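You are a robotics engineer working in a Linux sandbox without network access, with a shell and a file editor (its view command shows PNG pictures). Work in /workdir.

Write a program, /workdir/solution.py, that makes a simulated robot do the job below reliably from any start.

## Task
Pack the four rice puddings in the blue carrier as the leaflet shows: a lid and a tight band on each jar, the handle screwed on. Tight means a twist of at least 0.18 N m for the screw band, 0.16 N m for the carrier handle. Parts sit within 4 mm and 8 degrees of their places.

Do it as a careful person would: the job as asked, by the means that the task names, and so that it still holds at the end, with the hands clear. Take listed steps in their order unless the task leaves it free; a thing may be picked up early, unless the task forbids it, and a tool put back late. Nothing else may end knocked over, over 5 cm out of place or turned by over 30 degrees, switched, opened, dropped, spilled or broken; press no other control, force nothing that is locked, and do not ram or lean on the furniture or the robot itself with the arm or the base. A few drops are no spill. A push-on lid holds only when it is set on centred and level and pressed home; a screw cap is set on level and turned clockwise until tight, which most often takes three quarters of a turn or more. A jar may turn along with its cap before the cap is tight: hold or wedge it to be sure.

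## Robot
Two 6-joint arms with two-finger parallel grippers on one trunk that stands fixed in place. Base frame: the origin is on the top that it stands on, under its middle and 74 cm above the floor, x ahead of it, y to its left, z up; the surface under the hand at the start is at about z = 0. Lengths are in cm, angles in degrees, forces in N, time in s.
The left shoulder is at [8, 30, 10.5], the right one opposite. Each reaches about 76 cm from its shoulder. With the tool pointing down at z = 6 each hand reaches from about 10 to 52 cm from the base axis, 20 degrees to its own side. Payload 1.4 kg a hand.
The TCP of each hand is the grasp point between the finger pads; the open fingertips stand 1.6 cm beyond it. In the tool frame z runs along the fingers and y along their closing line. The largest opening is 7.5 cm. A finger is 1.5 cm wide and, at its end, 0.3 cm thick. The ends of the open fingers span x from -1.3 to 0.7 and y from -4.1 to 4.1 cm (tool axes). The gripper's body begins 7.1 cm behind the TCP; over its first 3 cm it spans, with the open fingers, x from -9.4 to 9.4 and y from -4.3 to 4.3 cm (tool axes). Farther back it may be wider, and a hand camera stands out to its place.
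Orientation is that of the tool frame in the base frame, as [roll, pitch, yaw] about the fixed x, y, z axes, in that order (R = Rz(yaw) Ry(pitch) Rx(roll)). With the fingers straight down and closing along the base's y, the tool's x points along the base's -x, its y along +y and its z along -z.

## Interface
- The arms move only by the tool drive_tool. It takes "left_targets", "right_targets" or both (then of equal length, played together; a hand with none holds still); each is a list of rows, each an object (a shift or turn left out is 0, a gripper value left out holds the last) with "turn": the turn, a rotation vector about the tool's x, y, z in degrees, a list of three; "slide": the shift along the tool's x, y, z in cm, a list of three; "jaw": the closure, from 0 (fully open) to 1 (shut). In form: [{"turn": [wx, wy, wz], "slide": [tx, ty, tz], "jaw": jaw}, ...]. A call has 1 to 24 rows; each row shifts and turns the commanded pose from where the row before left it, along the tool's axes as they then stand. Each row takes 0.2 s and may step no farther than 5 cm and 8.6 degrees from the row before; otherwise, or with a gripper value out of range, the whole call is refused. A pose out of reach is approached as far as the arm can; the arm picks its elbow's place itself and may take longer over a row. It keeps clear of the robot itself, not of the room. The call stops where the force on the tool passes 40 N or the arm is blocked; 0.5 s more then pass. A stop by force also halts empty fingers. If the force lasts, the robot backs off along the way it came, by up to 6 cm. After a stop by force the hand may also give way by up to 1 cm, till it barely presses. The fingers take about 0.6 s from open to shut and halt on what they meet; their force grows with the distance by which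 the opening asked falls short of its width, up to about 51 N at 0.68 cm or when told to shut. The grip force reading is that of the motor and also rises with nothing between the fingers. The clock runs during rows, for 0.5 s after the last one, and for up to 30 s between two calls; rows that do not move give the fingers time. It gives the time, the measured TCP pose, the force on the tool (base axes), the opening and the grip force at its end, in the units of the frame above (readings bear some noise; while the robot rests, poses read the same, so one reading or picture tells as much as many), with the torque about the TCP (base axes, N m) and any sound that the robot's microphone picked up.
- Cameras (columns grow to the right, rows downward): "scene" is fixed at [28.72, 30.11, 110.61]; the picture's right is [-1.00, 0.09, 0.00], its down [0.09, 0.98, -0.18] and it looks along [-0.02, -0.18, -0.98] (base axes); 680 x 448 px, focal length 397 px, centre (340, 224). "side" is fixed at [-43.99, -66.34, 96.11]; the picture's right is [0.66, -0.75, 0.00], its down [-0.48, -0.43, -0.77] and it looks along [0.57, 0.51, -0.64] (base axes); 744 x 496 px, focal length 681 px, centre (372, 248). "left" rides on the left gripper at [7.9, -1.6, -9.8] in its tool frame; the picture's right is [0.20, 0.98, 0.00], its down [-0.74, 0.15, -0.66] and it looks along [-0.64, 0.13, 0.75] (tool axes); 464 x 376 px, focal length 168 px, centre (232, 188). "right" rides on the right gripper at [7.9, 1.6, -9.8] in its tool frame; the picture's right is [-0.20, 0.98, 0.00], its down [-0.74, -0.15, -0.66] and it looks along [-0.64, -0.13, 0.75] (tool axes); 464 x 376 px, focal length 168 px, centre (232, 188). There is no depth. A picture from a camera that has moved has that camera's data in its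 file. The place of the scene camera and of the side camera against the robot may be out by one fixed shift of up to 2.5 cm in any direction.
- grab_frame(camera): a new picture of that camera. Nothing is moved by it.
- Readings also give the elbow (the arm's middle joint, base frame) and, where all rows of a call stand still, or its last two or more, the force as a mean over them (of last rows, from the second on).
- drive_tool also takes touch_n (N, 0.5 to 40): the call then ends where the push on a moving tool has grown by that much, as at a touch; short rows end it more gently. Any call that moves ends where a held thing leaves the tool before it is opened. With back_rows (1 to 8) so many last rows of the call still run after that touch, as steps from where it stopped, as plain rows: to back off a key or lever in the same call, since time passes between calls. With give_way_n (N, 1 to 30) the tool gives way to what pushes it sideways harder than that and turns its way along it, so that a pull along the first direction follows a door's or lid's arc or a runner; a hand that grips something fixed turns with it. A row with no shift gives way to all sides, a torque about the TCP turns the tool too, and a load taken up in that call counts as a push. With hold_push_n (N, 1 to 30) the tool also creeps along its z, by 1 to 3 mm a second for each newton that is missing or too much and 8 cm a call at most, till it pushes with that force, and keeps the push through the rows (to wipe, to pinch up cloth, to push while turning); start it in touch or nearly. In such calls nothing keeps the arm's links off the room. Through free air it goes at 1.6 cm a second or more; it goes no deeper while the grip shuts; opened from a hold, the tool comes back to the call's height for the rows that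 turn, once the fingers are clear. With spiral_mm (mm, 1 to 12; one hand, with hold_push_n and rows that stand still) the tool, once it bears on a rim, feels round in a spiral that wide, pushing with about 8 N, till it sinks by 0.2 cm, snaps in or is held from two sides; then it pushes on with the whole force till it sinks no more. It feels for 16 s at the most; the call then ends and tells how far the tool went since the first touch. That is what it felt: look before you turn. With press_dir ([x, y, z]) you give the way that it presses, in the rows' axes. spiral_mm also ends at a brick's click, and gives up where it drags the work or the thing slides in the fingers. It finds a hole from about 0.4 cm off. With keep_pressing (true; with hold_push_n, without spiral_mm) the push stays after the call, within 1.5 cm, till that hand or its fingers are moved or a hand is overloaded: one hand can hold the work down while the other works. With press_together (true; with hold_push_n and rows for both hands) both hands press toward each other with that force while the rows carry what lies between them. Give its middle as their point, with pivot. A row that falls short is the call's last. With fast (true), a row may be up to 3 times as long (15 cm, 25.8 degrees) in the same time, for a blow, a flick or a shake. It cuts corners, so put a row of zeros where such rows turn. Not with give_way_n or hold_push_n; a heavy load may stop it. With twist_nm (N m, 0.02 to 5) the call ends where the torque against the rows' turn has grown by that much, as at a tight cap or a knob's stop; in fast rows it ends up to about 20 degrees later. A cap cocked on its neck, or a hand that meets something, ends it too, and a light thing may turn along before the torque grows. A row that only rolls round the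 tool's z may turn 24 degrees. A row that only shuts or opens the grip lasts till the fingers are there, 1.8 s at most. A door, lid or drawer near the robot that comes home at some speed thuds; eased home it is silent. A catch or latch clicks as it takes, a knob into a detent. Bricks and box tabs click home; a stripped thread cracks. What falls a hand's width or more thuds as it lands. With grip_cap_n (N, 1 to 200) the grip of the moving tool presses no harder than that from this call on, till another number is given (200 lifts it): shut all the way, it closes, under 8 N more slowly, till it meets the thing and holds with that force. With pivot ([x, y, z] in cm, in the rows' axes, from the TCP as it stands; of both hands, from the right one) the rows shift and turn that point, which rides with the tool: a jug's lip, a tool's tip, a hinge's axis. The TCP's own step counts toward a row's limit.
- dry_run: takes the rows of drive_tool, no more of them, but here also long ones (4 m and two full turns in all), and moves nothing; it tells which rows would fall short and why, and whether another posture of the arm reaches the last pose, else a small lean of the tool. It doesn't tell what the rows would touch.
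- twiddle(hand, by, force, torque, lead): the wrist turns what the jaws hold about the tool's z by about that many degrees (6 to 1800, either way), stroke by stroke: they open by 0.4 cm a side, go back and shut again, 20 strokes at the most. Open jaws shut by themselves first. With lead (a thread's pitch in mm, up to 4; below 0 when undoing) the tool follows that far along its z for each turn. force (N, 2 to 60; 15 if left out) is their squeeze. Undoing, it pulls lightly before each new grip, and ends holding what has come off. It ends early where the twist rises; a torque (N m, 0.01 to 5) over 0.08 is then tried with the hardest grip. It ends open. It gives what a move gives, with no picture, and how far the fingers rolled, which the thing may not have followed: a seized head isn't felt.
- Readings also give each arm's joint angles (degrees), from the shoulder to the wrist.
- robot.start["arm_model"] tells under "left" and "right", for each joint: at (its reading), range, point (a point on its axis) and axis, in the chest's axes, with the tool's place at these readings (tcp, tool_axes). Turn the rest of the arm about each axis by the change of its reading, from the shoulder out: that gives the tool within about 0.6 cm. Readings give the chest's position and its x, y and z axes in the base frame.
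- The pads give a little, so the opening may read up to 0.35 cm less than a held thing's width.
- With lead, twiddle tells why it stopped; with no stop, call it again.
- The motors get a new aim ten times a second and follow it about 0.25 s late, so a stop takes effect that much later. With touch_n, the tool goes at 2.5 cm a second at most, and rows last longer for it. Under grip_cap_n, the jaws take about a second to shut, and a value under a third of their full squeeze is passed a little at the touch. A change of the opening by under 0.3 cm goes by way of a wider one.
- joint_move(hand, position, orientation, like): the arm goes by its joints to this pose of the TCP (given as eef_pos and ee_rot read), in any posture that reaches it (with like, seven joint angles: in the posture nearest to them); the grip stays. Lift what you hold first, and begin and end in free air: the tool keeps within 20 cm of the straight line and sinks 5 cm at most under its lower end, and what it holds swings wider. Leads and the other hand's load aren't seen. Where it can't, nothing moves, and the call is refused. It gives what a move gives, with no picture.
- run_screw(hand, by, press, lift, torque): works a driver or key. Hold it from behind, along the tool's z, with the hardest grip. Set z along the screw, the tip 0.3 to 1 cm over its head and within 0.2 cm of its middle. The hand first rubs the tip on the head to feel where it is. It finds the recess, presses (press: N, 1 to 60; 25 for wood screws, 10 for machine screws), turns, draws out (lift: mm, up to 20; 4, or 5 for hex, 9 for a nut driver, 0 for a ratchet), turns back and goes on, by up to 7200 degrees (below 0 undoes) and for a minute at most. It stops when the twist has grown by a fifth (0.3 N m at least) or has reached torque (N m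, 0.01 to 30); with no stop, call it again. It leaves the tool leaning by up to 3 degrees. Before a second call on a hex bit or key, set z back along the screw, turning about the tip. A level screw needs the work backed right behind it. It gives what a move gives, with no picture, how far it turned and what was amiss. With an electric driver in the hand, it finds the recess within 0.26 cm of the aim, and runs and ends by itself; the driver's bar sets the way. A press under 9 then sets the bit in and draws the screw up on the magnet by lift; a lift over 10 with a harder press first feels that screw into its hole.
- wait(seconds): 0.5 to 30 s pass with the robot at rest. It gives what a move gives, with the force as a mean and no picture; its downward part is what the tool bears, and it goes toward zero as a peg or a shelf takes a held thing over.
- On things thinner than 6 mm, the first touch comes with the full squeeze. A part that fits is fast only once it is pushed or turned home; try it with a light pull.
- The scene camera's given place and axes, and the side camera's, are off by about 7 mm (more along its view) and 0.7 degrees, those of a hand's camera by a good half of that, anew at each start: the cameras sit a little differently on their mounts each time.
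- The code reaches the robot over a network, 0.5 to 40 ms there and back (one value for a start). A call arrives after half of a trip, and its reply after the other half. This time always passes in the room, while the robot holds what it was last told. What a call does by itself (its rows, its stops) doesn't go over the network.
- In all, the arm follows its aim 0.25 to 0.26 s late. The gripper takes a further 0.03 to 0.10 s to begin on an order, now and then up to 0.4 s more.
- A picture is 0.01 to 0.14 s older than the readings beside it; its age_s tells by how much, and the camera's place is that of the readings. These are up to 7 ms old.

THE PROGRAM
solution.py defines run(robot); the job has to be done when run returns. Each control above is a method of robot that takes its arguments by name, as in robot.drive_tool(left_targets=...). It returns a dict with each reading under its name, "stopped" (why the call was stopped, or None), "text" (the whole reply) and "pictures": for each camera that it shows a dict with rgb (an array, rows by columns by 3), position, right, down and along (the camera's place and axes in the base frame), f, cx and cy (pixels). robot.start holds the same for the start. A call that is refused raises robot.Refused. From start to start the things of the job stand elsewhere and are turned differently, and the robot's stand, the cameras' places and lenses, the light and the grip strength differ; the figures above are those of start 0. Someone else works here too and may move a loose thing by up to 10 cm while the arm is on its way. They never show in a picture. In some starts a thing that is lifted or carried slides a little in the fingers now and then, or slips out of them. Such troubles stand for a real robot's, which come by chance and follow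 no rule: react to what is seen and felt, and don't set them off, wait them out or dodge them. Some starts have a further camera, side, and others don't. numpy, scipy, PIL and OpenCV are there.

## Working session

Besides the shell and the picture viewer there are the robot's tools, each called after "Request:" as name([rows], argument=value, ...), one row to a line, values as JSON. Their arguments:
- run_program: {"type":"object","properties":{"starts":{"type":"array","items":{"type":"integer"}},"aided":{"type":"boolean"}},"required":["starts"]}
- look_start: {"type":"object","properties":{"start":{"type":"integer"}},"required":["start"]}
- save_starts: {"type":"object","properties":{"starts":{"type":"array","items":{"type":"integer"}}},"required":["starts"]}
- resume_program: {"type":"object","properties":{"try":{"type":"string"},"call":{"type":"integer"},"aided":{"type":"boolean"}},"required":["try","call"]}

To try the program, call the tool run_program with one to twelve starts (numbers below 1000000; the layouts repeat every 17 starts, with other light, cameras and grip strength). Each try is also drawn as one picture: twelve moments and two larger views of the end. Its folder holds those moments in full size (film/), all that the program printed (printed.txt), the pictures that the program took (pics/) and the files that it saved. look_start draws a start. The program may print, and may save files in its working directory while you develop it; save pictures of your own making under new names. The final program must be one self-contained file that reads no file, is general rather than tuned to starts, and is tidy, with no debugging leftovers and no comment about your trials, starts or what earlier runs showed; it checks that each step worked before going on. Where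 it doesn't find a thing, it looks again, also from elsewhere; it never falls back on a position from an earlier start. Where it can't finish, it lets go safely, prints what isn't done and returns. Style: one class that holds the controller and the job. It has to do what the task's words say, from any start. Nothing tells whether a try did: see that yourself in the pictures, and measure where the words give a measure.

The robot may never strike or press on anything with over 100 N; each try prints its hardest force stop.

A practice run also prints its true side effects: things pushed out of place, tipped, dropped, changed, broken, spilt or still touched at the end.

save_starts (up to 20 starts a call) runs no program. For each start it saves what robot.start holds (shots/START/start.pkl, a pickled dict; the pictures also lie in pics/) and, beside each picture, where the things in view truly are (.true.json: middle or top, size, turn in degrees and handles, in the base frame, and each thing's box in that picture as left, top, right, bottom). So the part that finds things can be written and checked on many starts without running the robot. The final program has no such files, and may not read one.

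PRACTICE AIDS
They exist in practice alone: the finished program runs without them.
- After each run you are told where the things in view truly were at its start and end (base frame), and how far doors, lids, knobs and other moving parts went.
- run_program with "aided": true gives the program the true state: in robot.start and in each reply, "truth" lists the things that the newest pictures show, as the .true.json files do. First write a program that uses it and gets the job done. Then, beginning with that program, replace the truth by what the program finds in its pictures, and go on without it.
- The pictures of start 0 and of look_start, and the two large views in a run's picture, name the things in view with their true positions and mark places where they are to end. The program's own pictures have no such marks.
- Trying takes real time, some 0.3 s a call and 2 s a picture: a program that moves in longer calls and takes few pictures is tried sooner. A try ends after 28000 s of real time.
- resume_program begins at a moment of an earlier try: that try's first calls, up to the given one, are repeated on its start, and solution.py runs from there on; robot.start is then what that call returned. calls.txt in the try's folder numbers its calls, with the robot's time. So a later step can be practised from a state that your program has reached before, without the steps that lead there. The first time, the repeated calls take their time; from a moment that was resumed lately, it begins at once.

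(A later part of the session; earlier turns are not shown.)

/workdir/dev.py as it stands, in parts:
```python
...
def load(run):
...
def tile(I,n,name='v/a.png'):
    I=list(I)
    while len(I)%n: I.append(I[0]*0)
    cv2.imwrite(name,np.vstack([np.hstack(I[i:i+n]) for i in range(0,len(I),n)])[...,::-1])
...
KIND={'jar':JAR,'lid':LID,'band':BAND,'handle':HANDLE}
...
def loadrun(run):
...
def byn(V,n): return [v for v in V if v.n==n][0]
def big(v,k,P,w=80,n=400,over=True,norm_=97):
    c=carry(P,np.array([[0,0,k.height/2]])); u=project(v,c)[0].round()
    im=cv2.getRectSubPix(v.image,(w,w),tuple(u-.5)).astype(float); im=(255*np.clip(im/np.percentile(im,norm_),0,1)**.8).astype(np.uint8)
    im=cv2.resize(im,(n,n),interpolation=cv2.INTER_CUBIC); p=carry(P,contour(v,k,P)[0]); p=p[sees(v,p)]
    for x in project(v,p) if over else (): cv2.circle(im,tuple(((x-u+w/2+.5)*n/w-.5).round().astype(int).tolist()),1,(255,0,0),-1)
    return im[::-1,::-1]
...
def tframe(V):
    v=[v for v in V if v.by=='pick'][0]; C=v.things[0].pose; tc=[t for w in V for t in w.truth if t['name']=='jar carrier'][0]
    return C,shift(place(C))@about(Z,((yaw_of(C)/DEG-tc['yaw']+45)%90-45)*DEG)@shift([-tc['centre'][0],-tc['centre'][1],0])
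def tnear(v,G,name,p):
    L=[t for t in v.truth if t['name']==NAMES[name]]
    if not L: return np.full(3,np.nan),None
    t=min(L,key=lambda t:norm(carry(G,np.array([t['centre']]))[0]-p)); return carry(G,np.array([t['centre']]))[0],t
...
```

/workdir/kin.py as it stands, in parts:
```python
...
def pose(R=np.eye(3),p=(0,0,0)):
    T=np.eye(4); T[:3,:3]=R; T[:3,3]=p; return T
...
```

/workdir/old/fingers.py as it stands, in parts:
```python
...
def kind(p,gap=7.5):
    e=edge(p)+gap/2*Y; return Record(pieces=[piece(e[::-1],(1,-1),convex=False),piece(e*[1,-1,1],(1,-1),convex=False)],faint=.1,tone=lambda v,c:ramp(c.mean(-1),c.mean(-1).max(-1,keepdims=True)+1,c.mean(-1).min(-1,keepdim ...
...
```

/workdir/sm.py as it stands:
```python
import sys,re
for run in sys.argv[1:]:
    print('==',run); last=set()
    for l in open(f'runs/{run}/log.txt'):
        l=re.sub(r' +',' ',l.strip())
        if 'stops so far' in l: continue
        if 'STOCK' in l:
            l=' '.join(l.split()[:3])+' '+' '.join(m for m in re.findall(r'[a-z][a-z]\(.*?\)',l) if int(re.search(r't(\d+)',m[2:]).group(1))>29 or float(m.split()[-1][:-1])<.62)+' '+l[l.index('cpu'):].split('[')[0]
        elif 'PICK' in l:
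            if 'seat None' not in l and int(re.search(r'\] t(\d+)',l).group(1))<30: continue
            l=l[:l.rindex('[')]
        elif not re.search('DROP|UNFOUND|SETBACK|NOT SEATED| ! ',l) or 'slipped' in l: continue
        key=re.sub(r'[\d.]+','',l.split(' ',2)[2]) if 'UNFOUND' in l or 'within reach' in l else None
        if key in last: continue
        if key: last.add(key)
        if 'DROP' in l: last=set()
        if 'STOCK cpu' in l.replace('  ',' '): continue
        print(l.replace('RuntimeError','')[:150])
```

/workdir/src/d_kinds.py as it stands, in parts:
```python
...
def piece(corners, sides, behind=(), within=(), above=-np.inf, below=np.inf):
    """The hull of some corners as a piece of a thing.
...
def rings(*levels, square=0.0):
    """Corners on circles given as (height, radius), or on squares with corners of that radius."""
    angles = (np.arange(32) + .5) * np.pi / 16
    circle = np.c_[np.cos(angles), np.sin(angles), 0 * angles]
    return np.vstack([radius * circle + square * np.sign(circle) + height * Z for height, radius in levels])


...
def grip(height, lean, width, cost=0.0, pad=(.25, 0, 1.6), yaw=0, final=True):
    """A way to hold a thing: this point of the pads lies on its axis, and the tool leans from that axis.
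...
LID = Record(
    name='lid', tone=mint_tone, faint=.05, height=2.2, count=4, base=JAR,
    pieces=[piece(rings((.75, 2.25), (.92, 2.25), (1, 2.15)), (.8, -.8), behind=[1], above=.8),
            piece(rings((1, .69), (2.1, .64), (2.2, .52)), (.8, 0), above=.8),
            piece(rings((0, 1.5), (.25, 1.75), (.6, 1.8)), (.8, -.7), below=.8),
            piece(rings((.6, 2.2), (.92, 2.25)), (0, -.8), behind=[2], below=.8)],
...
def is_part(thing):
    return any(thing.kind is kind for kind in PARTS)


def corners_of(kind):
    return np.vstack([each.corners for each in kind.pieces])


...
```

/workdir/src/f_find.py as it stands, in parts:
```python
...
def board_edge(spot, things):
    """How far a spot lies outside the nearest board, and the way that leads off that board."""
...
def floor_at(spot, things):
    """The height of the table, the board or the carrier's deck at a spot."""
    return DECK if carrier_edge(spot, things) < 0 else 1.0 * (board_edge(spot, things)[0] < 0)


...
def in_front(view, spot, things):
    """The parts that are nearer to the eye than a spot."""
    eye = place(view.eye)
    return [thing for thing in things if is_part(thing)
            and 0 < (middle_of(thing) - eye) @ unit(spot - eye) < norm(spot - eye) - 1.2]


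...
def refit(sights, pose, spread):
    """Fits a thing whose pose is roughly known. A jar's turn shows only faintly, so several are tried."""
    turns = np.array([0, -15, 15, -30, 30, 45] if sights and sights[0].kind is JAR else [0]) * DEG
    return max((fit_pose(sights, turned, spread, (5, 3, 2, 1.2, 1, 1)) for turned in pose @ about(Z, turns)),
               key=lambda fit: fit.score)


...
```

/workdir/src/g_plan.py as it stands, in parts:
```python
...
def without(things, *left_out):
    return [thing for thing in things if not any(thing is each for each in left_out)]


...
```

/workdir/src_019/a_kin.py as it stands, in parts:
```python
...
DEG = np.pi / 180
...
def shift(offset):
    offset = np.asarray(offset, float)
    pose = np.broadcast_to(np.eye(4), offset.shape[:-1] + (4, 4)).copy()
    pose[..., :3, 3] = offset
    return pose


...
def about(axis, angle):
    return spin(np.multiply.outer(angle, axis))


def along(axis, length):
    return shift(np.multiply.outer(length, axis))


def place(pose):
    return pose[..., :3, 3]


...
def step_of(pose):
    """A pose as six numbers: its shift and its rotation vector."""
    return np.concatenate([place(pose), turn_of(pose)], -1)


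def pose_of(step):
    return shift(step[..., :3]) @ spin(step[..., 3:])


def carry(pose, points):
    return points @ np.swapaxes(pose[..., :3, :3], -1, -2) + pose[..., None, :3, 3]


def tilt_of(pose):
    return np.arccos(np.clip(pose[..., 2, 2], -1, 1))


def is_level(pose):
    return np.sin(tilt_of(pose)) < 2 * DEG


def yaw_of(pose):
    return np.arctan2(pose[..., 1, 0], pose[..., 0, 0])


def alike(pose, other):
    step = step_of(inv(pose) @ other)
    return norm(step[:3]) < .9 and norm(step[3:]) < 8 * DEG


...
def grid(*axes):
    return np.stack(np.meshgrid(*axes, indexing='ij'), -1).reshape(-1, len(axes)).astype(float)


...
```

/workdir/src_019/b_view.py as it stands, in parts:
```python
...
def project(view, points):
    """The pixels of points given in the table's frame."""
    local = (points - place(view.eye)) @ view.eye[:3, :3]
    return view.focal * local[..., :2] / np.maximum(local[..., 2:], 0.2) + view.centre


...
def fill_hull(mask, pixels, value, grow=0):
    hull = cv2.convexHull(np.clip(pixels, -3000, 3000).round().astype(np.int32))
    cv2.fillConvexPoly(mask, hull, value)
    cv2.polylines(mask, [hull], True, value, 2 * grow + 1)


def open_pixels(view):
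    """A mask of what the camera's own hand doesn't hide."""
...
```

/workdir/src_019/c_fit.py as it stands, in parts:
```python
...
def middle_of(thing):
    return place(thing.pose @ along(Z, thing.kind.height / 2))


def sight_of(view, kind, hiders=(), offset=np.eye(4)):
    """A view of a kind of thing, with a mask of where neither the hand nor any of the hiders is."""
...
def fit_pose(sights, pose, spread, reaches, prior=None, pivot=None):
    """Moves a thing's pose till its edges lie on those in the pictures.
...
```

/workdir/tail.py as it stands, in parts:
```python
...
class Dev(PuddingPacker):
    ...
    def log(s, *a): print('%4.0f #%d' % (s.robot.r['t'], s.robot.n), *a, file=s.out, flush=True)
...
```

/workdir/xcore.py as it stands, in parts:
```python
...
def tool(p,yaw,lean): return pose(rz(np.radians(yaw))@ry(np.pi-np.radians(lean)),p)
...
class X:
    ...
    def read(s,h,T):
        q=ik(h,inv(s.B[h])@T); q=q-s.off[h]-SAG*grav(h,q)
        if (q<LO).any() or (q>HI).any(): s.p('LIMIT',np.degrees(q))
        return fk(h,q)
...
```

```bash
cd /workdir; python sm.py 022_start{1,10,12,14,2} | cut -c1-125 | head -75; for r in 1 10 14; do grep -B4 "missed the lid" runs/022_start$r/log.txt | sed 's/  */ /g' | cut -c1-150; done; grep -B6 "no way to set" runs/022_start1/log.txt | sed 's/  */ /g' | cut -c1-170
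```

```text
== 022_start1
163 #121 DROP cocked jar
169 #126 NOT SEATED jar 1
169 #126 SETBACK ('the jar does not sit right')
205 #162 NOT SEATED jar 1
293 #224 PICK jar left lean -40 cost 8.0 [19.89 33.08 0.83] t15 seat None [16. 9. 0.] t0 
313 #237 SETBACK ('there is no way to set the jar down as it is held')
448 #326 STOCK ja(28,24 t92 0.61) cpu 23 
448 #326 PICK jar left lean 55 cost 4.7 [27.76 24.21 3.67] t92 seat 1 [34.54 10.32 1. ] t0 
635 #438 SETBACK ('the fingers missed the lid')
704 #485 DROP cocked lid
710 #491 NOT SEATED lid 2
710 #491 SETBACK ('the lid does not sit right')
746 #527 NOT SEATED lid 2
1077 #722 DROP cocked band
1085 #729 NOT SEATED band 3
1085 #729 SETBACK ('the band does not sit right')
1124 #765 NOT SEATED band 3
1124 #765 NOT SEATED lid 3
1124 #765 STOCK li(45,12 t141 0.59) ba(52,-7 t136 0.59) cpu 25 
1124 #765 UNFOUND lid [43.72 11.59 8.1 ] tilt 0 yaw 133.0
1124 #765 UNFOUND band [44.22 11.59 8.1 ] tilt 28 yaw -36.0
1124 #765 PICK lid left lean -97 cost 14.1 [44.73 11.5 9.43] t141 seat None [26.9 32.85 2.97] t75 
1157 #768 SETBACK ('the lid is not where it was')
1194 #804 STOCK li(45,11 t143 0.61) cpu 24 
1194 #804 PICK lid left lean -97 cost 14.1 [44.91 11.27 9.33] t143 seat None [26.9 32.85 2.97] t75 
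1226 #807 SETBACK ('the lid is not where it was')
1262 #843 STOCK li(45,12 t143 0.64) ba(52,-7 t135 0.56) cpu 23 
1262 #843 PICK lid left lean -97 cost 14.1 [44.98 11.79 9.3 ] t143 seat None [26.9 32.85 2.97] t75 
1295 #846 SETBACK ('the lid is not where it was')
1329 #882 STOCK li(45,12 t142 0.63) cpu 21 
1329 #882 PICK lid left lean -97 cost 14.1 [44.8 11.69 9.46] t142 seat None [26.9 32.85 2.97] t75 
1362 #885 SETBACK ('the lid is not where it was')
1398 #921 STOCK li(45,12 t142 0.61) ba(52,6 t131 0.57) cpu 17 
1398 #921 PICK lid left lean -97 cost 14.1 [44.89 11.86 9.33] t142 seat None [26.9 32.85 2.97] t75 
1428 #924 SETBACK ('the lid is not where it was')
1462 #960 STOCK li(45,11 t142 0.63) cpu 16 
1462 #960 PICK lid left lean -97 cost 14.1 [44.75 11.42 9.51] t142 seat None [26.9 32.85 2.97] t75 
1492 #963 SETBACK ('the lid is not where it was')
1529 #999 STOCK li(45,12 t143 0.59) cpu 17 
1529 #999 PICK lid left lean -97 cost 14.1 [44.85 11.88 9.28] t143 seat None [26.9 32.85 2.97] t75 
1558 #1002 SETBACK ('the lid is not where it was')
1593 #1038 STOCK li(45,12 t141 0.61) ba(52,-7 t133 0.57) cpu 18 
== 022_start10
170 #115 DROP cocked jar
176 #120 NOT SEATED jar 0
176 #120 SETBACK ('the jar does not sit right')
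214 #156 NOT SEATED jar 0
364 #243 NOT SEATED lid 0
364 #243 SETBACK ('the lid does not sit right')
400 #279 NOT SEATED lid 0
476 #328 DROP cocked lid
497 #344 SETBACK ('the fingers missed the lid')
853 #566 DROP cocked band
== 022_start12
150 #106 SETBACK ('the jar is not where it was')
282 #193 DROP cocked jar
381 #272 DROP cocked lid
579 #396 DROP cocked band
587 #403 NOT SEATED band 2
587 #403 SETBACK ('the band does not sit right')
623 #439 NOT SEATED band 2
623 #439 NOT SEATED lid 2
623 #439 STOCK li(45,0 t165 0.56) ba(52,-1 t131 0.61) cpu 25 
623 #439 UNFOUND lid [44.68 0.55 8.1 ] tilt 0 yaw -49.0
623 #439 UNFOUND band [44.79 -0.85 8.1 ] tilt 40 yaw -26.0
623 #439 PICK lid right lean 120 cost 15.3 [45.05 0.38 8.17] t165 seat None [22.62 -5.07 1.97] t75 
657 #442 SETBACK ('the lid is not where it was')
694 #478 STOCK ba(45,-0 t39 0.75) cpu 26 
694 #478 PICK band right lean 34 cost 1.4 [44.74 -0.39 7.38] t39 seat 3 [43.76 9.52 6.7 ] t0 
763 #508 SETBACK ('no loose lid is seen')
== 022_start14
161 #115 DROP cocked jar
168 #120 NOT SEATED jar 3
168 #120 SETBACK ('the jar does not sit right')
 621 #428 measure lid 0.85 n89 [ 0.02 -0.1 0.08] tilt 0.1 TRUE d[ 0.06 0. -0.08] z8.1 tilt 0 yaw 133.0
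 621 #428 PICK lid right lean 34 cost 0.5 [47.81 -8.95 0.25] t3 seat 2 [45.05 2.54 7. ] t0 [ 30. 22. 13. 17. -12. 6.]
 628 #433 measure lid 0.77 n81 [-0.38 -0.02 -0.06] tilt 2.6 TRUE d[ 0.3 0.05 -0.19] z1.1 tilt 0 yaw -29.0
 635 #438 grip 3.49 0.0 [0.08 0.11 0.05]
 635 #438 SETBACK RuntimeError('the fingers missed the lid')
 481 #334 measure lid 0.82 n82 [0.04 0.05 0. ] tilt 0.0 TRUE d[ 0.14 -0.04 -0. ] z8.1 tilt 0 yaw -174.0
 481 #334 PICK lid left lean 34 cost 0.9 [ 19.41 -25.43 0.34] t6 seat 3 [40.21 10.64 7. ] t0 [-79. 44. -25. 34. 4. 10.]
 490 #339 measure lid 0.63 n77 [ 0.16 0.49 -0.02] tilt 5.6 TRUE d[ 0.05 -0.56 -0.32] z1.1 tilt 0 yaw 82.0
 497 #344 grip 3.5 0.0 [ 0.07 -0.13 -0.2 ]
 497 #344 SETBACK RuntimeError('the fingers missed the lid')
 393 #292 PICK lid right lean 18 cost 0.0 [39.56 -2.42 7.6 ] t13 seat 0 [ 29.95 -11.77 7. ] t0 [42. 14. 5. 37. -6. 6.]
 414 #295 measure lid 0.86 n91 [-0.36 -0.24 -0.01] tilt 13.5 TRUE d[ 0.35 0.23 -0.15] z8.5 tilt 13 yaw -159.0
 418 #298 ! ['stopped in row 2 (right hand): the held thing left the tool; the commanded pose is now t
 420 #299 grip 3.5 0.1 [0.17 0.05 0.43]
 420 #299 SETBACK RuntimeError('the fingers missed the lid')
 293 #224 dry row 22, 23, 24 (row 22: the arm would meet the robot's body; short by 1.7 cm and 2
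 293 #224 PICK jar left lean -40 cost 8.0 [19.89 33.08 0.83] t15 seat None [16. 9. 0.] t0 [ 38. 11. 36. 71. -18. -9.]
 298 #227 measure jar 0.68 n242 [ 0.05 -0.05 -0.01] tilt 15.0 TRUE d[-0.04 0.05 -0.01] z4.0 tilt 16 yaw 55.0
 303 #230 grip 5.14 50.6 [ 0.07 -0.17 -0.12]
 307 #234 hold 0.49 n304 [ 0.38 -0.02 -0.39] [ 0.8 7.4 -0.2] gap 5.22 tilt 7.0 TRUE d[-0.54 -0.38 -2.29] z4.2 tilt 44 yaw 64.0
 313 #237 hold 0.52 n293 [ 1.22 0.13 -2.43] [ 0. -21.4 0.2] gap 5.22 tilt 31.6 TRUE d[ 0.31 0. -0.14] z4.0 tilt 54 yaw -25.0
 313 #237 SETBACK RuntimeError('there is no way to set the jar down as it is held')
```

```bash
cd /workdir && grep -B14 -m1 "NOT SEATED lid" runs/022_start10/log.txt | sed 's/  */ /g' | cut -c1-150; grep -B14 "#371   NOT SEATED lid" runs/016_start32/log.txt | sed 's/  */ /g' | cut -c1-150; cat > t61.py <<'E'
from dev import *
import glob
R=sorted(os.path.basename(os.path.dirname(f)) for f in glob.glob('runs/0[12]*/views.pkl') if os.path.basename(os.path.dirname(f))[:3] in('016','017','018','020','021','022'))[int(sys.argv[1])::2]
out=[]
for run in R:
    A,V=loadrun(run); C,G=tframe(V)
    for v in V:
        if v.by!='pick': continue
        L=[t for t in v.things if is_part(t) and t.seat is None]
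        if not L: continue
        thing=min(L,key=lambda t:norm(middle_of(t)-place(v.tool)-3*v.tool[:3,2]+Z)); pose=thing.pose
        si=[sight_of(v,thing.kind,in_front(v,middle_of(thing),without(v.things,thing)))]
        spot=place(pose)*[1,1,0]; level=shift(spot+floor_at(spot,v.things)*Z)@about(Z,yaw_of(pose))
        if not alike(level,pose): continue
        if tilt_of(pose)<1*DEG and abs(pose[2,3]-level[2,3])<.1: out.append(None); continue
        f=refit(si,pose,(1,1,.08,.5,.5,10) if is_level(pose) else (1,1,.15,2,2,10)); l=refit(si,level,(1,1,.08,.5,.5,10))
        p,t=tnear(v,G,thing.kind.name,middle_of(thing)); m=lambda f:place(f.pose@along(Z,thing.kind.height/2))
        print(run,v.n,thing.kind.name,'edge %.1f z%.2f t%.0f'%(board_edge(spot,v.things)[0],pose[2,3],tilt_of(pose)/DEG),'| %.2f t%.0f'%(f.score,tilt_of(f.pose)/DEG),p-m(f),'| L %.2f'%l.score,p-m(l),'true',t and (t['tilt'],t['centre'][2]),flush=True)
print(len(out))
E
(python t61.py 0 & python t61.py 1; wait) 2>&1 | sed 's/  */ /g' | sort -k3,3 | tail -70
```

```text
 327 #219 PICK lid right lean 18 cost 0.0 [ 26.54 -17.71 1.02] t0 seat 0 [32.16 0.36 7. ] t0 [ 30. -10. 43. 43. 0. 3.]
 334 #224 measure lid 0.86 n84 [0.27 0.18 0.01] tilt 0.0 TRUE d[-0.21 -0.15 -0.03] z2.1 tilt 0 yaw -69.0
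 339 #228 grip 1.29 17.5 [ 0.03 0.06 -0.13]
 343 #232 hold 0.81 n55 [ 0.2 -0.02 0.17] [-0.1 -7.8 -0.1] gap 1.29 tilt 7.6 TRUE d[-0.15 -0.4 0.2 ] z10.7 tilt 1 yaw -45.0
 343 #232 carrier 0.72 n640 [0.06 0.09 0. ] -0.2 [([35.1, 6.1, 2.0], -83.0)]
 346 #233 low cmd 1.50 [ 0.1 -0.05 1.57] F [-0.9, -1.3, -1.2]
 347 #234 low cmd 1.00 [ 0.12 -0.03 1.24] F [0.2, -0.1, 0.2]
 348 #235 low cmd 1.20 [ 0.12 -0.03 1.24] F [0.0, -0.2, 0.2]
 349 #236 low cmd 1.20 [ 0.01 -0.05 1.19] F [-1.7, -1.4, -0.8]
 351 #237 low cmd -0.45 [0.05 0.01 0.26] F [3.5, 3.7, 7.4]
 361 #239 stir [0.08 0.15 0.22] F [-1.9, -1.3, 1.3]
 361 #239 lower True
 361 #240 hold 0.86 n56 [-0.22 -0.04 0.29] [-0.1 -0.3 0.1] gap 1.29 tilt 6.6 TRUE d[-0.05 -0.03 0.11] z8.6 tilt 7 yaw -45.0
 364 #243 measure lid 0.81 n87 [-0.09 -0.22 0.38] tilt 10.0 TRUE d[-0.02 -0.11 0.04] z8.5 tilt 11 yaw -44.0
 364 #243 NOT SEATED lid 0
260
266
016_start19 345 band edge 4.2 z0.21 t1 | 0.83 t1 [-0.37 0.05 -0.2 ] | L 0.81 [-0.5 0.17 -0.02] true (0, 0.8)
016_start24 958 band edge -0.2 z1.07 t1 | 0.80 t1 [ 0.2 -0.3 -0.06] | L 0.84 [ 0.14 -0.19 0. ] true (0, 1.8)
016_start31 497 band edge -0.3 z1.12 t0 | 0.79 t0 [-0.15 -0.27 -0.11] | L 0.80 [-0.23 -0.23 -0.01] true (0, 1.8)
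017_start24 892 band edge -0.1 z1.02 t1 | 0.83 t1 [ 0.16 -0.27 -0.01] | L 0.86 [ 0.14 -0.22 0.01] true (0, 1.8)
018_start40 289 band edge -0.9 z1.17 t2 | 0.80 t1 [ 0.03 0.08 -0.2 ] | L 0.76 [-0.13 0.03 -0.01] true (0, 1.8)
020_start54 245 band edge -1.0 z1.14 t0 | 0.80 t0 [-0.21 -0.11 -0.13] | L 0.80 [-0.29 -0.07 -0.01] true (0, 1.8)
021_start12 438 band edge 7.4 z0.15 t0 | 0.67 t0 [ 0.03 -0.12 -0.15] | L 0.65 [-0.05 -0.22 -0. ] true (0, 0.8)
022_start3 355 band edge -1.0 z1.21 t0 | 0.82 t0 [-0.24 -0.01 -0.2 ] | L 0.80 [-0.38 0.04 -0.02] true (0, 1.8)
016_start23 690 handle edge -0.5 z1.11 t0 | 0.82 t0 [ 0.03 -0.13 -0.11] | L 0.78 [-0.06 -0.07 -0.01] true (0, 7.1)
018_start40 548 handle edge -0.5 z1.17 t0 | 0.84 t0 [ 0.04 -0.04 -0.16] | L 0.80 [-0.08 0.05 -0.02] true (0, 7.1)
018_start44 484 handle edge 4.0 z0.27 t0 | 0.87 t0 [ 0.28 0.16 -0.27] | L 0.74 [ 0.1 0.31 -0.01] true (0, 6.1)
021_start10 691 handle edge 4.0 z0.30 t0 | 0.86 t0 [ 0.46 0.01 -0.29] | L 0.83 [ 0.23 0.18 -0. ] true (0, 6.1)
021_start12 803 handle edge 4.7 z0.27 t0 | 0.83 t0 [ 0.41 -0. -0.26] | L 0.74 [ 0.23 0.12 -0.01] true (0, 6.1)
021_start6 414 handle edge -0.5 z1.13 t0 | 0.86 t0 [ 0.05 -0.1 -0.12] | L 0.84 [-0.05 -0.02 -0.01] true (0, 7.1)
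021_start9 642 handle edge 3.1 z-0.14 t0 | 0.78 t0 [-0.17 0.02 0.14] | L 0.79 [0. 0.07 0. ] true (0, 6.1)
022_start10 619 handle edge 4.1 z0.29 t0 | 0.88 t0 [ 0.48 0.02 -0.29] | L 0.83 [ 0.23 0.19 -0.01] true (0, 6.1)
016_start21 131 jar edge 10.3 z0.11 t2 | 0.57 t2 [-0.12 -0.12 -0.1 ] | L 0.60 [-0.16 0.01 -0. ] true (0, 3.3)
016_start24 131 jar edge -1.2 z1.11 t0 | 0.75 t0 [-0.02 0.1 -0.06] | L 0.77 [-0.08 0.06 0.02] true (0, 4.3)
016_start26 131 jar edge -0.1 z0.84 t0 | 0.66 t0 [-0.04 -0.01 0.15] | L 0.67 [ 0.06 -0.02 0.02] true (0, 4.3)
016_start26 155 jar edge -1.8 z0.99 t1 | 0.59 t1 [ 0.08 -0.03 0.03] | L 0.59 [ 0.11 -0.03 0.02] true (0, 4.3)
016_start26 264 jar edge -0.5 z1.08 t1 | 0.59 t1 [ 0.03 0.02 -0.05] | L 0.61 [-0.01 0.02 0.02] true (0, 4.3)
016_start26 85 jar edge -0.1 z0.84 t0 | 0.68 t0 [-0.02 -0.03 0.14] | L 0.68 [ 0.08 -0.06 0.02] true (0, 4.3)
016_start32 168 jar edge 5.0 z-0.01 t1 | 0.66 t1 [-0.02 0.08 -0. ] | L 0.69 [ 0.02 0.1 -0.01] true (0, 3.3)
017_start21 190 jar edge 3.2 z-0.00 t1 | 0.61 t1 [-0.21 -0.07 -0. ] | L 0.61 [-0.15 -0.05 -0.01] true (0, 3.3)
017_start23 167 jar edge -4.7 z1.07 t3 | 0.78 t1 [-0.08 -0.03 -0. ] | L 0.78 [-0.14 -0.03 0. ] true (0, 4.3)
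017_start24 320 jar edge -6.1 z1.12 t3 | 0.68 t2 [ 0.19 -0.13 -0.1 ] | L 0.68 [ 0.09 -0.2 -0.03] true (0, 4.3)
017_start26 171 jar edge -2.0 z1.11 t0 | 0.60 t0 [ 0.1 -0.05 -0.09] | L 0.65 [ 0.04 -0.04 0.03] true (0, 4.3)
017_start26 192 jar edge -1.0 z1.14 t1 | 0.63 t1 [ 0.02 0.06 -0.13] | L 0.64 [ 0.03 -0.05 -0.02] true (0, 4.3)
020_start55 184 jar edge 3.2 z0.20 t1 | 0.64 t0 [-0.03 -0.15 -0.19] | L 0.64 [-0.14 0. -0.01] true (0, 3.3)
022_start2 199 jar edge 11.1 z0.04 t2 | 0.32 t2 [-9. 2.41 -0.03] | L 0.33 [-8.77 2.41 0.01] true (0, 3.3)
022_start2 238 jar edge 8.5 z0.08 t3 | 0.56 t3 [-0.12 -0.1 -0.06] | L 0.54 [ 0.05 0.17 -0.01] true (0, 3.3)
022_start7 164 jar edge -1.1 z0.50 t0 | 0.60 t0 [-0.65 -0.55 0.47] | L 0.73 [-0.28 -0.14 -0.02] true (0, 4.3)
016_start19 212 lid edge 4.1 z0.24 t7 | 0.65 t7 [-0.12 0.06 -0.23] | L 0.81 [-0.35 0.35 -0. ] true (0, 1.1)
016_start23 286 lid edge -0.5 z1.27 t1 | 0.81 t1 [ 0.08 -0.08 -0.27] | L 0.80 [-0.53 -0.03 -0.01] true (0, 2.1)
016_start31 214 lid edge 1.8 z0.38 t8 | 0.83 t8 [ 0.01 0.07 -0.15] | L 0.68 [-0.19 0.16 0.2 ] true (7, 1.3)
016_start31 267 lid edge 4.8 z0.36 t4 | 0.85 t4 [-0.13 0.01 -0.38] | L 0.74 [-0.16 0.15 -0. ] true (0, 1.1)
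016_start31 480 lid edge 3.9 z0.43 t5 | 0.74 t5 [ 0. 0.02 -0.4 ] | L 0.75 [-0.29 -0.05 -0.01] true (0, 1.1)
016_start32 294 lid edge 2.1 z0.41 t6 | 0.86 t6 [-0.02 -0.05 -0.2 ] | L 0.62 [-0.21 0.09 0.2 ] true (6, 1.3)
017_start21 208 lid edge 4.0 z0.24 t0 | 0.88 t0 [-0.15 -0.23 -0.24] | L 0.83 [-0.23 -0.06 -0.01] true (0, 1.1)
017_start24 362 lid edge 12.5 z0.33 t3 | 0.71 t3 [ 0.03 -0.09 -0.29] | L 0.83 [-0.19 -0.17 -0. ] true (0, 1.1)
017_start26 232 lid edge 4.0 z0.20 t5 | 0.64 t5 [-0.19 0.17 -0.2 ] | L 0.74 [-0.33 0.32 -0.01] true (0, 1.1)
017_start32 217 lid edge 2.1 z0.39 t7 | 0.84 t6 [ 0.1 -0.16 -0.17] | L 0.62 [-0.1 0. 0.2] true (6, 1.3)
018_start35 219 lid edge 3.5 z0.45 t1 | 0.79 t1 [ 0.01 -0.06 -0.44] | L 0.86 [-0.42 0.19 -0.01] true (0, 1.1)
018_start35 238 lid edge 2.7 z0.20 t0 | 0.80 t0 [-0.1 -0.03 -0.2 ] | L 0.73 [-0.17 0.08 -0.01] true (0, 1.1)
018_start37 189 lid edge -8.9 z1.24 t0 | 0.84 t0 [-0.29 0.06 -0.24] | L 0.81 [-0.55 0.12 -0.01] true (0, 2.1)
018_start39 180 lid edge -0.9 z1.18 t0 | 0.86 t0 [-0.04 -0.01 -0.17] | L 0.87 [-0.14 0.1 -0. ] true (0, 2.1)
018_start39 219 lid edge 2.3 z0.30 t2 | 0.77 t2 [-0.33 0.15 -0.31] | L 0.76 [-0.71 0.22 -0.01] true (0, 1.1)
018_start40 229 lid edge -0.4 z1.26 t1 | 0.81 t1 [ 0.04 0.1 -0.27] | L 0.59 [-0.2 0.11 -0. ] true (0, 2.1)
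018_start43 166 lid edge 4.0 z0.38 t3 | 0.79 t3 [-0.06 0.02 -0.36] | L 0.85 [-0.24 0.23 -0.01] true (0, 1.1)
018_start44 263 lid edge 3.0 z0.32 t3 | 0.68 t3 [-0.09 -0.41 -0.31] | L 0.85 [-0.15 -0.11 0. ] true (0, 1.1)
020_start45 215 lid edge -0.0 z1.19 t1 | 0.84 t1 [ 0.16 0.06 -0.19] | L 0.77 [-0.09 -0.02 -0.01] true (0, 2.1)
021_start12 419 lid edge -3.2 z1.29 t4 | 0.75 t3 [ 0.36 0.07 -0.27] | L 0.78 [ 0.05 0.16 -0.01] true (0, 2.1)
021_start13 260 lid edge 4.0 z0.35 t2 | 0.80 t2 [ 0.1 -0.09 -0.34] | L 0.83 [-0.23 -0.01 -0.01] true (0, 1.1)
021_start13 277 lid edge 3.6 z0.32 t2 | 0.76 t2 [ 0.01 -0.08 -0.31] | L 0.76 [-0.27 -0.05 -0.01] true (0, 1.1)
021_start13 344 lid edge 3.9 z0.31 t5 | 0.86 t5 [ 0. -0.03 -0.33] | L 0.69 [-0.14 -0.01 -0. ] true (0, 1.1)
021_start3 435 lid edge -0.4 z1.15 t2 | 0.84 t2 [ 0.13 0.06 -0.14] | L 0.74 [ 0.02 0.03 -0.01] true (0, 2.1)
021_start6 224 lid edge -0.5 z1.36 t1 | 0.87 t1 [ 0.18 -0.02 -0.36] | L 0.69 [-0.26 0. -0.01] true (0, 2.1)
022_start1 394 lid edge 3.5 z0.39 t4 | 0.84 t3 [-0.09 0. -0.36] | L 0.70 [-0.4 0.16 -0.01] true (0, 1.1)
022_start1 433 lid edge 3.5 z0.25 t3 | 0.77 t3 [ 0.3 0.05 -0.19] | L 0.73 [ 0.03 0.03 -0.01] true (0, 1.1)
022_start10 339 lid edge 2.9 z0.34 t6 | 0.63 t6 [ 0.05 -0.56 -0.32] | L 0.82 [ 0.08 -0.51 0. ] true (0, 1.1)
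022_start12 245 lid edge 5.1 z0.37 t2 | 0.76 t2 [ 0.02 -0.3 -0.36] | L 0.81 [-0.11 -0.04 -0.01] true (0, 1.1)
022_start12 265 lid edge -3.2 z1.26 t3 | 0.78 t2 [ 0.21 0.02 -0.25] | L 0.80 [-0.36 0.18 -0. ] true (0, 2.1)
022_start3 266 lid edge -0.3 z1.09 t2 | 0.84 t2 [ 0.03 0.02 -0.1 ] | L 0.74 [-0.02 -0.02 -0.01] true (0, 2.1)
022_start3 283 lid edge -8.9 z1.29 t1 | 0.78 t1 [-0.26 0.17 -0.29] | L 0.76 [-0.75 0.27 -0.01] true (0, 2.1)
```

```bash
cd /workdir && for r in 1 10; do grep -A12 "missed the lid" runs/022_start$r/log.txt | grep -o "li([^)]*)" | tr '\n' ' '; echo; done; cat > t62.py <<'E'
import glob,re,numpy as np
np.set_printoptions(precision=2,suppress=True,linewidth=220)
D={}
for f in sorted(glob.glob('runs/0[12]*/log.txt')):
    if f[5:8]<'017': continue
    kind=None; prev=None; down=False; seat=None
    for l in open(f):
        if 'PICK' in l: kind=l.split()[3]; prev=None; down=False; seat='seat None' not in l
        if 'lower True' in l: down=True
        m=re.search(r'hold ([\d.]+) n\d+ \[(.*?)\] \[(.*?)\] gap \S+ tilt ([\d.]+) TRUE d\[(.*?)\] z\S+ tilt (\d+)',l)
        if m:
            v=lambda i:np.array(m.group(i).split(),float); cur=dict(s=float(m.group(1)),p=v(2),r=v(3),t=float(m.group(4)),d=v(5),T=int(m.group(6)),f=f[5:-8]+' '+l.split()[1])
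            if down and prev and seat: D.setdefault(kind,[]).append((prev,cur))
            prev=cur; down=False
for k,L in D.items():
    P=[50,90,97,99,100]
    print(k,len(L),'turn',np.percentile([np.linalg.norm(a['r']-b['r']) for a,b in L],P),'shift',np.percentile([np.linalg.norm(a['p']-b['p']) for a,b in L],P),'tilt',np.percentile([b['t'] for a,b in L],P),'first err',np.percentile([np.linalg.norm(a['d'][:2]) for a,b in L],P))
    for a,b in L:
        if np.linalg.norm(a['r']-b['r'])>5 or np.linalg.norm(a['d'][:2])>.3: print('   ',a['f'],a['s'],a['r'],a['d'],a['t'],a['T'],'|',b['s'],b['r'],b['t'],b['T'])
E
python t62.py | sed 's/  */ /g'
```

```text
li(49,-8 t0 0.85) 
li(20,-26 t0 0.84) 
lid 145 turn [ 0.32 0.62 6.61 7.46 16.4 ] shift [0.05 0.17 0.26 0.4 0.58] tilt [ 0.4 1.1 5.99 7.3 13.6 ] first err [0.12 0.25 0.42 0.51 0.64]
 017_start21 #422 0.75 [-0. -7.7 0. ] [ 0.23 -0.03 -0.1 ] 7.0 7 | 0.77 [-0. -0.3 -0. ] 7.3 0
 017_start23 #348 0.78 [ 0.1 -1. -0.1] [-0.29 -0.31 0.34] 0.7 0 | 0.84 [ 0.1 -1.7 -0.1] 1.4 0
 017_start33 #280 0.74 [-0.2 -0.3 0. ] [-0.05 -0.15 0.05] 0.2 1 | 0.7 [-0.2 -7.2 -0.1] 7.3 0
 017_start33 #302 0.79 [-0. 0.1 0. ] [-0.38 -0.02 0.03] 0.6 1 | 0.86 [-0.2 -0.2 -0.1] 0.4 0
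 018_start35 #246 0.81 [ 0. 0.5 -0.1] [-0.05 -0.1 -0.15] 1.4 1 | 0.78 [ 0.1 7.9 -0. ] 7.2 0
 018_start39 #226 0.73 [-0.1 -7.4 -0.2] [-0.15 -0.15 -0.03] 7.3 2 | 0.77 [-0. -1.4 0. ] 4.7 5
 018_start41 #194 0.75 [ 0.1 -0.4 -0.1] [-0.06 -0.4 0.36] 0.3 0 | 0.79 [ 0.2 -0.8 -0.3] 1.3 0
 020_start54 #235 0.76 [ 0.1 -0.9 -0. ] [-0.22 -0.49 0.44] 0.5 1 | 0.79 [-0.1 0.5 -0.1] 1.0 2
 021_start10 #433 0.74 [-0.1 0.3 0.2] [-0.19 -0.28 0.03] 1.0 1 | 0.83 [-0.1 0.6 0.3] 0.3 1
 021_start3 #462 0.67 [-0.1 -7.3 -0.2] [-0.32 -0.55 0.31] 6.5 1 | 0.76 [-0.1 -6.4 -0.3] 0.3 7
 021_start4 #187 0.81 [ 0. -0.9 -0. ] [-0.31 -0.15 0.1 ] 0.4 1 | 0.81 [ 0.1 -0.4 -0.1] 0.4 1
 022_start1 #541 0.78 [ 0.1 -16.6 0.1] [-0.04 -0.06 0.02] 8.1 4 | 0.9 [-0. -0.2 -0. ] 13.6 13
 022_start10 #232 0.81 [-0.1 -7.8 -0.1] [-0.15 -0.4 0.2 ] 7.6 1 | 0.86 [-0.1 -0.3 0.1] 6.6 7
 022_start14 #486 0.78 [-0.1 0.2 -0.1] [-0.32 -0.36 0.25] 0.6 1 | 0.76 [ 0. -1. -0.1] 1.8 1
 022_start15 #280 0.8 [ 0.1 -0.6 0. ] [-0.2 -0.27 0.1 ] 0.4 1 | 0.87 [ 0.1 -0.5 -0. ] 0.7 1
band 136 turn [ 0.32 0.81 1.58 3.47 11.65] shift [0.03 0.09 0.14 0.21 0.42] tilt [ 0.3 0.9 1.3 3.9 10.1] first err [0.13 0.22 0.26 0.31 0.35]
 017_start26 #490 0.74 [-0.2 -0.9 -0.1] [-0.07 -0.15 0.13] 0.9 0 | 0.69 [-0.5 10.7 0.9] 10.1 9
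 017_start34 #468 0.76 [ 0. -0.1 -0.1] [-0.04 -0.31 0.1 ] 0.8 1 | 0.77 [-0. -0.3 -0.1] 0.8 1
 018_start37 #394 0.79 [-0.2 -0.6 -0.3] [ 0.06 -0.34 0.3 ] 0.2 0 | 0.67 [-0.2 -0.5 -0.3] 0.3 0
handle 37 turn [0.42 2.12 4.56 5.06 5.35] shift [0.1 0.31 0.77 0.77 0.77] tilt [0.4 2.1 3.48 3.82 4. ] first err [0.1 0.16 0.23 0.25 0.25]
 020_start45 #457 0.85 [-0.6 3. -0.3] [ 0.05 -0.06 0.15] 0.1 1 | 0.94 [-0.1 8.3 0.2] 4.0 0
```

```bash
cd /workdir && cat > t63.py <<'E'
from dev import *
import glob,re
# collect in-hand lid/band views with nominal hold and truth
out=[]
for f in sorted(glob.glob('runs/0[12]*/views.pkl')):
    run=f.split('/')[1]
    if run[:3]<'017' or run[:3]=='019': continue
    A,V=loadrun(run); C,G=tframe(V); lean=None
    for l in open(f'runs/{run}/log.txt'):
        w=l.split()
        if 'PICK' in l: kind=w[3]; lean=float(w[6]); k=0; seat='seat None' not in l
        m=re.search(r'#(\d+) +hold ([\d.]+) n\d+ \[(.*?)\] \[(.*?)\] gap \S+ tilt ([\d.]+) TRUE d\[(.*?)\] z\S+ tilt (\d+)',l)
        if m and kind=='lid' and abs(lean)<60:
            v=byn(V,int(m.group(1))); g=[g for g in LID.grips if g.lean==lean][0]; a=lambda i:np.array(m.group(i).split(),float)
            pose=inv(g.pose)@pose_of(np.r_[a(3),a(4)*DEG]); mid=place(v.tool@pose@along(Z,1.1))+a(6)
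            out.append(dict(run=run,n=v.n,k=k,seat=seat,lean=lean,old=pose,mid=mid,tilt=int(m.group(7)),image=v.image,tool=v.tool,eye=v.eye,focal=v.focal,centre=v.centre,gap=v.gap,white=v.arm.white,others=[(t.kind.name,t.pose) for t in v.things if t.seat is not None])); k+=1
pickle.dump(out,open('lids.pkl','wb')); print(len(out))
E
python t63.py; cat >> dev.py <<'E'
def loadlids():
    L=[]
    for d in pickle.load(open('/workdir/lids.pkl','rb')):
        v=Record(**d,arm=Record(white=d['white'])); v.open=open_pixels(v); g=[g for g in LID.grips if g.lean==v.lean][0]
        v.hold=Record(thing=Record(kind=LID),grip=g,first=inv(g.pose),pose=inv(g.pose)); v.others=[Record(kind=KIND[k],pose=p,seat=0) for k,p in v.others]; L.append(v)
    return L
E
cat > t64.py <<'E'
from dev import *
L=loadlids(); I=[]
for v in L:
    e=v.mid-place(v.tool@v.old@along(Z,1.1))
    if v.seat and v.k==0 and norm(e[:2])>.33: I.append(big(v,LID,v.tool@v.old,w=76,n=340,norm_=85))
tile(I[:12],4)
E
python t64.py
```

```text
407
```

View /workdir/v/a.png

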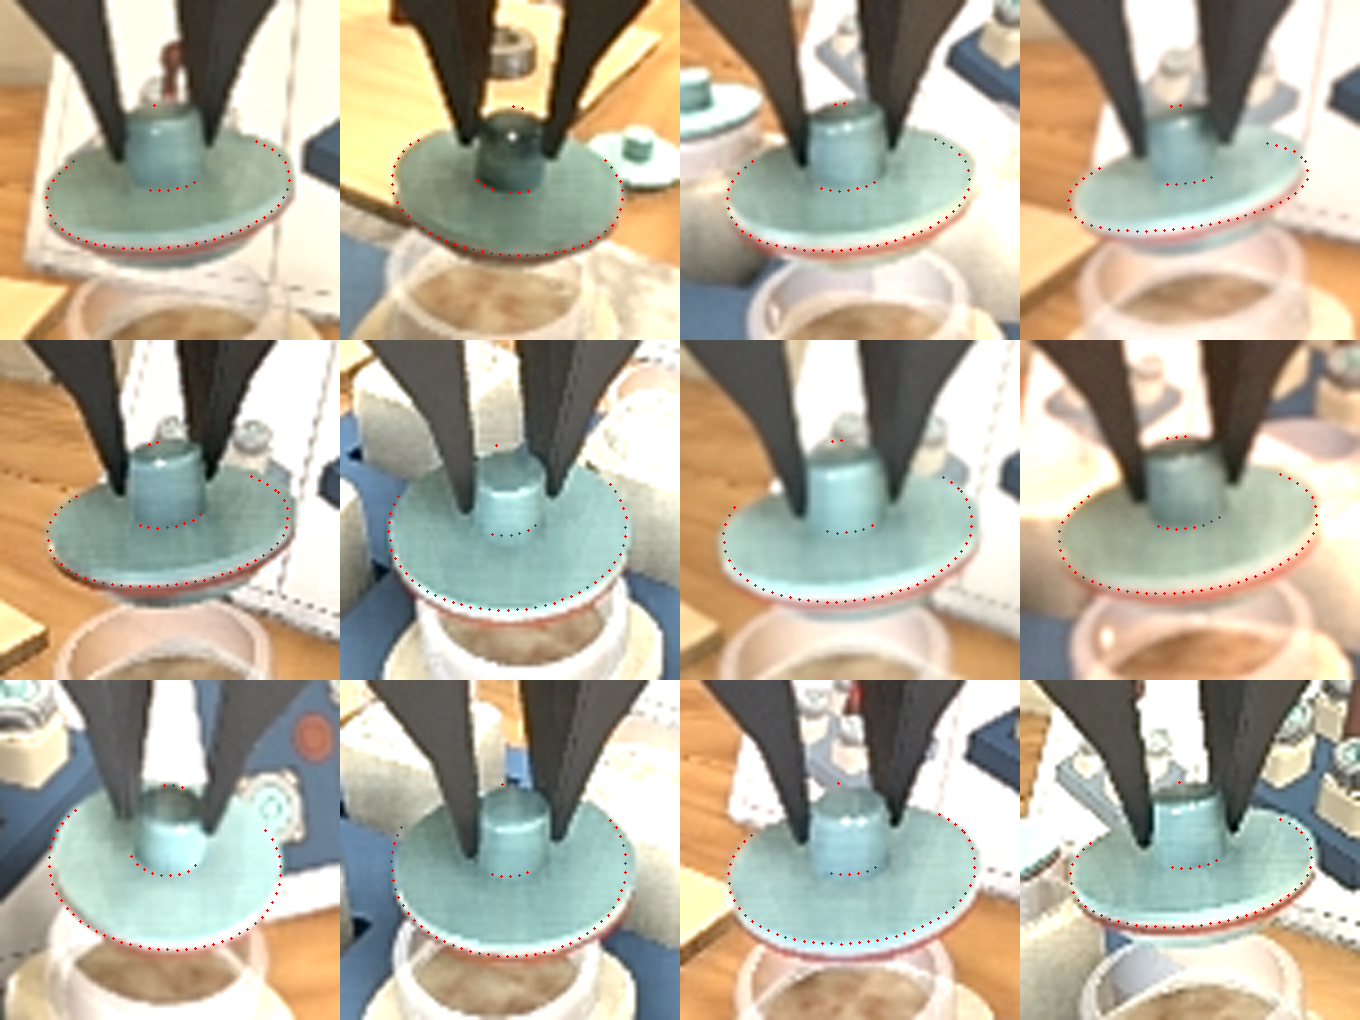

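```bash
cd /workdir && cat > t65.py <<'E'
from dev import *
L=[v for v in loadlids() if v.seat and v.k==0]
def fh(view,hold,others,spread,pen,kind=LID):
    gripped, last = view.tool @ hold.first, view.tool @ hold.pose
    pads = view.tool @ along(Z, .8) @ about(Y, (hold.grip.lean - 180) * DEG)
    view, corners = Record(**{**vars(view), 'open': view.open.copy()}), carry(hold.first, corners_of(kind))
    before_fingers = corners[corners[:, 0] >= min(.7, corners[:, 0].max())]
    fill_hull(view.open, project(view, carry(view.tool, before_fingers)), 1, grow=1)
    higher = [other for other in others if middle_of(other)[2] > last[2, 3]]
    sight = sight_of(view, kind, in_front(view, place(last), higher)); fits=[]
    for guess in [last] + [along(Z, -slide) @ pads @ about(Y, swing * DEG) @ inv(pads) @ gripped for slide, swing in grid(np.arange(0, min(kind.height / 2, 2.5), .6), (0, -8, 8, -17, 17))]:
        fit = fit_pose([sight], guess, spread, (7, 4, 3, 2, 1.2, 1)[2 * (guess is last):], pivot=pads); st=step_of(inv(last)@fit.pose)
        fits.append((fit.score + pen[0] * (norm(st[:3])<.9 and norm(st[3:])<pen[1]*DEG), fit))
    return max(fits, key=lambda fit: fit[0])[1],pads
P=[50,90,97,99,100]
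def kindv(*pieces): return Record(**{**vars(LID),'pieces':LID.pieces+list(pieces)})
K2=kindv(piece(rings((1,2.15)),(.5,0),behind=[1],within=[0],above=1))
VAR=[((.4,.1,.4,1.5,4,4),(.04,8),LID),((.4,.1,.4,1.5,4,4),(.08,5),LID),((.15,.1,.4,1.5,4,4),(.08,5),LID),((.1,.1,.2,1.5,3,4),(.08,5),LID),((.05,.1,.1,1.5,3,4),(.08,5),LID),((.05,.1,.4,1.5,3,4),(.08,5),LID),((.1,.1,.1,1.5,3,4),(.12,5),LID),((.15,.1,.15,1.5,3,4),(.12,5),LID)]
for sp,pen,k in VAR[int(sys.argv[1])::2]:
    E=[];T=[];N=[]
    for v in L:
        f,pads=fh(v,v.hold,v.others,sp,pen,k); E.append((v.mid-place(f.pose@along(Z,1.1)))@pads[:3,:3]); T.append(abs(tilt_of(f.pose)/DEG-v.tilt)); N.append((v.mid-place(v.tool@v.hold.first@along(Z,1.1)))@pads[:3,:3])
    E=np.array(E);N=np.array(N); print(sp,pen,len(L),'xy',np.percentile(norm(E[:,:2],axis=1),P),'mean',E.mean(0),'sd',E.std(0),'tilt>4:',sum(np.array(T)>4),flush=True)
print('nominal',np.percentile(norm(N[:,:2],axis=1),P),N.mean(0),N.std(0))
E
(python t65.py 0 & python t65.py 1; wait) 2>&1 | sed 's/  */ /g'
```

```text
(0.4, 0.1, 0.4, 1.5, 4, 4) (0.08, 5) 159 xy [0.14 0.31 0.46 0.5 0.56] mean [-0.06 -0.02 0.07] sd [0.16 0.1 0.11] tilt>4: 2
(0.4, 0.1, 0.4, 1.5, 4, 4) (0.04, 8) 159 xy [0.14 0.3 0.47 0.54 0.68] mean [-0.06 -0.02 0.07] sd [0.16 0.1 0.11] tilt>4: 3
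(0.1, 0.1, 0.2, 1.5, 3, 4) (0.08, 5) 159 xy [0.19 0.37 0.54 0.64 0.73] mean [-0.13 -0.02 0.12] sd [0.19 0.1 0.14] tilt>4: 3
(0.15, 0.1, 0.4, 1.5, 4, 4) (0.08, 5) 159 xy [0.19 0.37 0.54 0.63 0.74] mean [-0.13 -0.02 0.12] sd [0.19 0.1 0.13] tilt>4: 2
(0.05, 0.1, 0.4, 1.5, 3, 4) (0.08, 5) 159 xy [0.2 0.38 0.54 0.64 0.76] mean [-0.14 -0.02 0.13] sd [0.19 0.1 0.15] tilt>4: 3
(0.05, 0.1, 0.1, 1.5, 3, 4) (0.08, 5) 159 xy [0.2 0.38 0.54 0.64 0.73] mean [-0.13 -0.02 0.09] sd [0.2 0.1 0.15] tilt>4: 4
(0.15, 0.1, 0.15, 1.5, 3, 4) (0.12, 5) 159 xy [0.18 0.37 0.53 0.57 0.65] mean [-0.11 -0.02 0.1 ] sd [0.18 0.1 0.13] tilt>4: 3
nominal [0.2 0.38 0.54 0.64 0.73] [-0.14 -0.02 0.05] [0.19 0.1 0.17]
(0.1, 0.1, 0.1, 1.5, 3, 4) (0.12, 5) 159 xy [0.2 0.38 0.53 0.61 0.86] mean [-0.13 -0.02 0.1 ] sd [0.19 0.1 0.15] tilt>4: 5
nominal [0.2 0.38 0.54 0.64 0.73] [-0.14 -0.02 0.05] [0.19 0.1 0.17]
```

```bash
cd /workdir && python - <<'E'
import re
s=open('t65.py').read()
s=re.sub(r'VAR=.*\n',"VAR=[((.7,.1,.7,1.5,4,4),(.08,5),LID),((1,.1,1,1.5,4,4),(.08,5),LID),((2,.1,2,1.5,4,4),(.08,5),LID),((1,.1,1,1.5,4,4),(.12,5),LID),((1,.1,1,1.5,4,4),(.08,5),K2),((2,.1,2,1.5,4,4),(.08,5),K2),((1,.2,1,1.5,8,4),(.08,5),LID),((1.5,.1,.4,1.5,4,4),(.08,5),LID)]\n",s)
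open('t65.py','w').write(s)
E
(python t65.py 0 & python t65.py 1; wait) 2>&1 | sed 's/  */ /g' | sort
```

```text
(0.7, 0.1, 0.7, 1.5, 4, 4) (0.08, 5) 159 xy [0.11 0.25 0.33 0.39 0.59] mean [-0.01 -0.02 0.02] sd [0.12 0.1 0.09] tilt>4: 2
(1, 0.1, 1, 1.5, 4, 4) (0.08, 5) 159 xy [0.12 0.23 0.31 0.4 0.41] mean [ 0.02 -0.02 0.01] sd [0.11 0.1 0.09] tilt>4: 4
(1, 0.1, 1, 1.5, 4, 4) (0.08, 5) 159 xy [0.12 0.25 0.33 0.4 0.42] mean [ 0.01 -0.02 0. ] sd [0.12 0.1 0.09] tilt>4: 3
(1, 0.1, 1, 1.5, 4, 4) (0.12, 5) 159 xy [0.12 0.25 0.33 0.4 0.41] mean [ 0.01 -0.02 0. ] sd [0.12 0.1 0.09] tilt>4: 4
(1, 0.2, 1, 1.5, 8, 4) (0.08, 5) 159 xy [0.12 0.24 0.34 0.42 0.47] mean [ 0.02 -0.02 0. ] sd [0.13 0.1 0.09] tilt>4: 1
(1.5, 0.1, 0.4, 1.5, 4, 4) (0.08, 5) 159 xy [0.12 0.26 0.4 0.57 0.61] mean [-0.01 -0.02 0.02] sd [0.15 0.1 0.11] tilt>4: 2
(2, 0.1, 2, 1.5, 4, 4) (0.08, 5) 159 xy [0.11 0.24 0.37 0.44 0.56] mean [ 0.03 -0.02 -0.01] sd [0.13 0.1 0.09] tilt>4: 4
(2, 0.1, 2, 1.5, 4, 4) (0.08, 5) 159 xy [0.12 0.25 0.36 0.44 0.57] mean [ 0.04 -0.02 -0. ] sd [0.12 0.1 0.1 ] tilt>4: 3
nominal [0.2 0.38 0.54 0.64 0.73] [-0.14 -0.02 0.05] [0.19 0.1 0.17]
nominal [0.2 0.38 0.54 0.64 0.73] [-0.14 -0.02 0.05] [0.19 0.1 0.17]
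```

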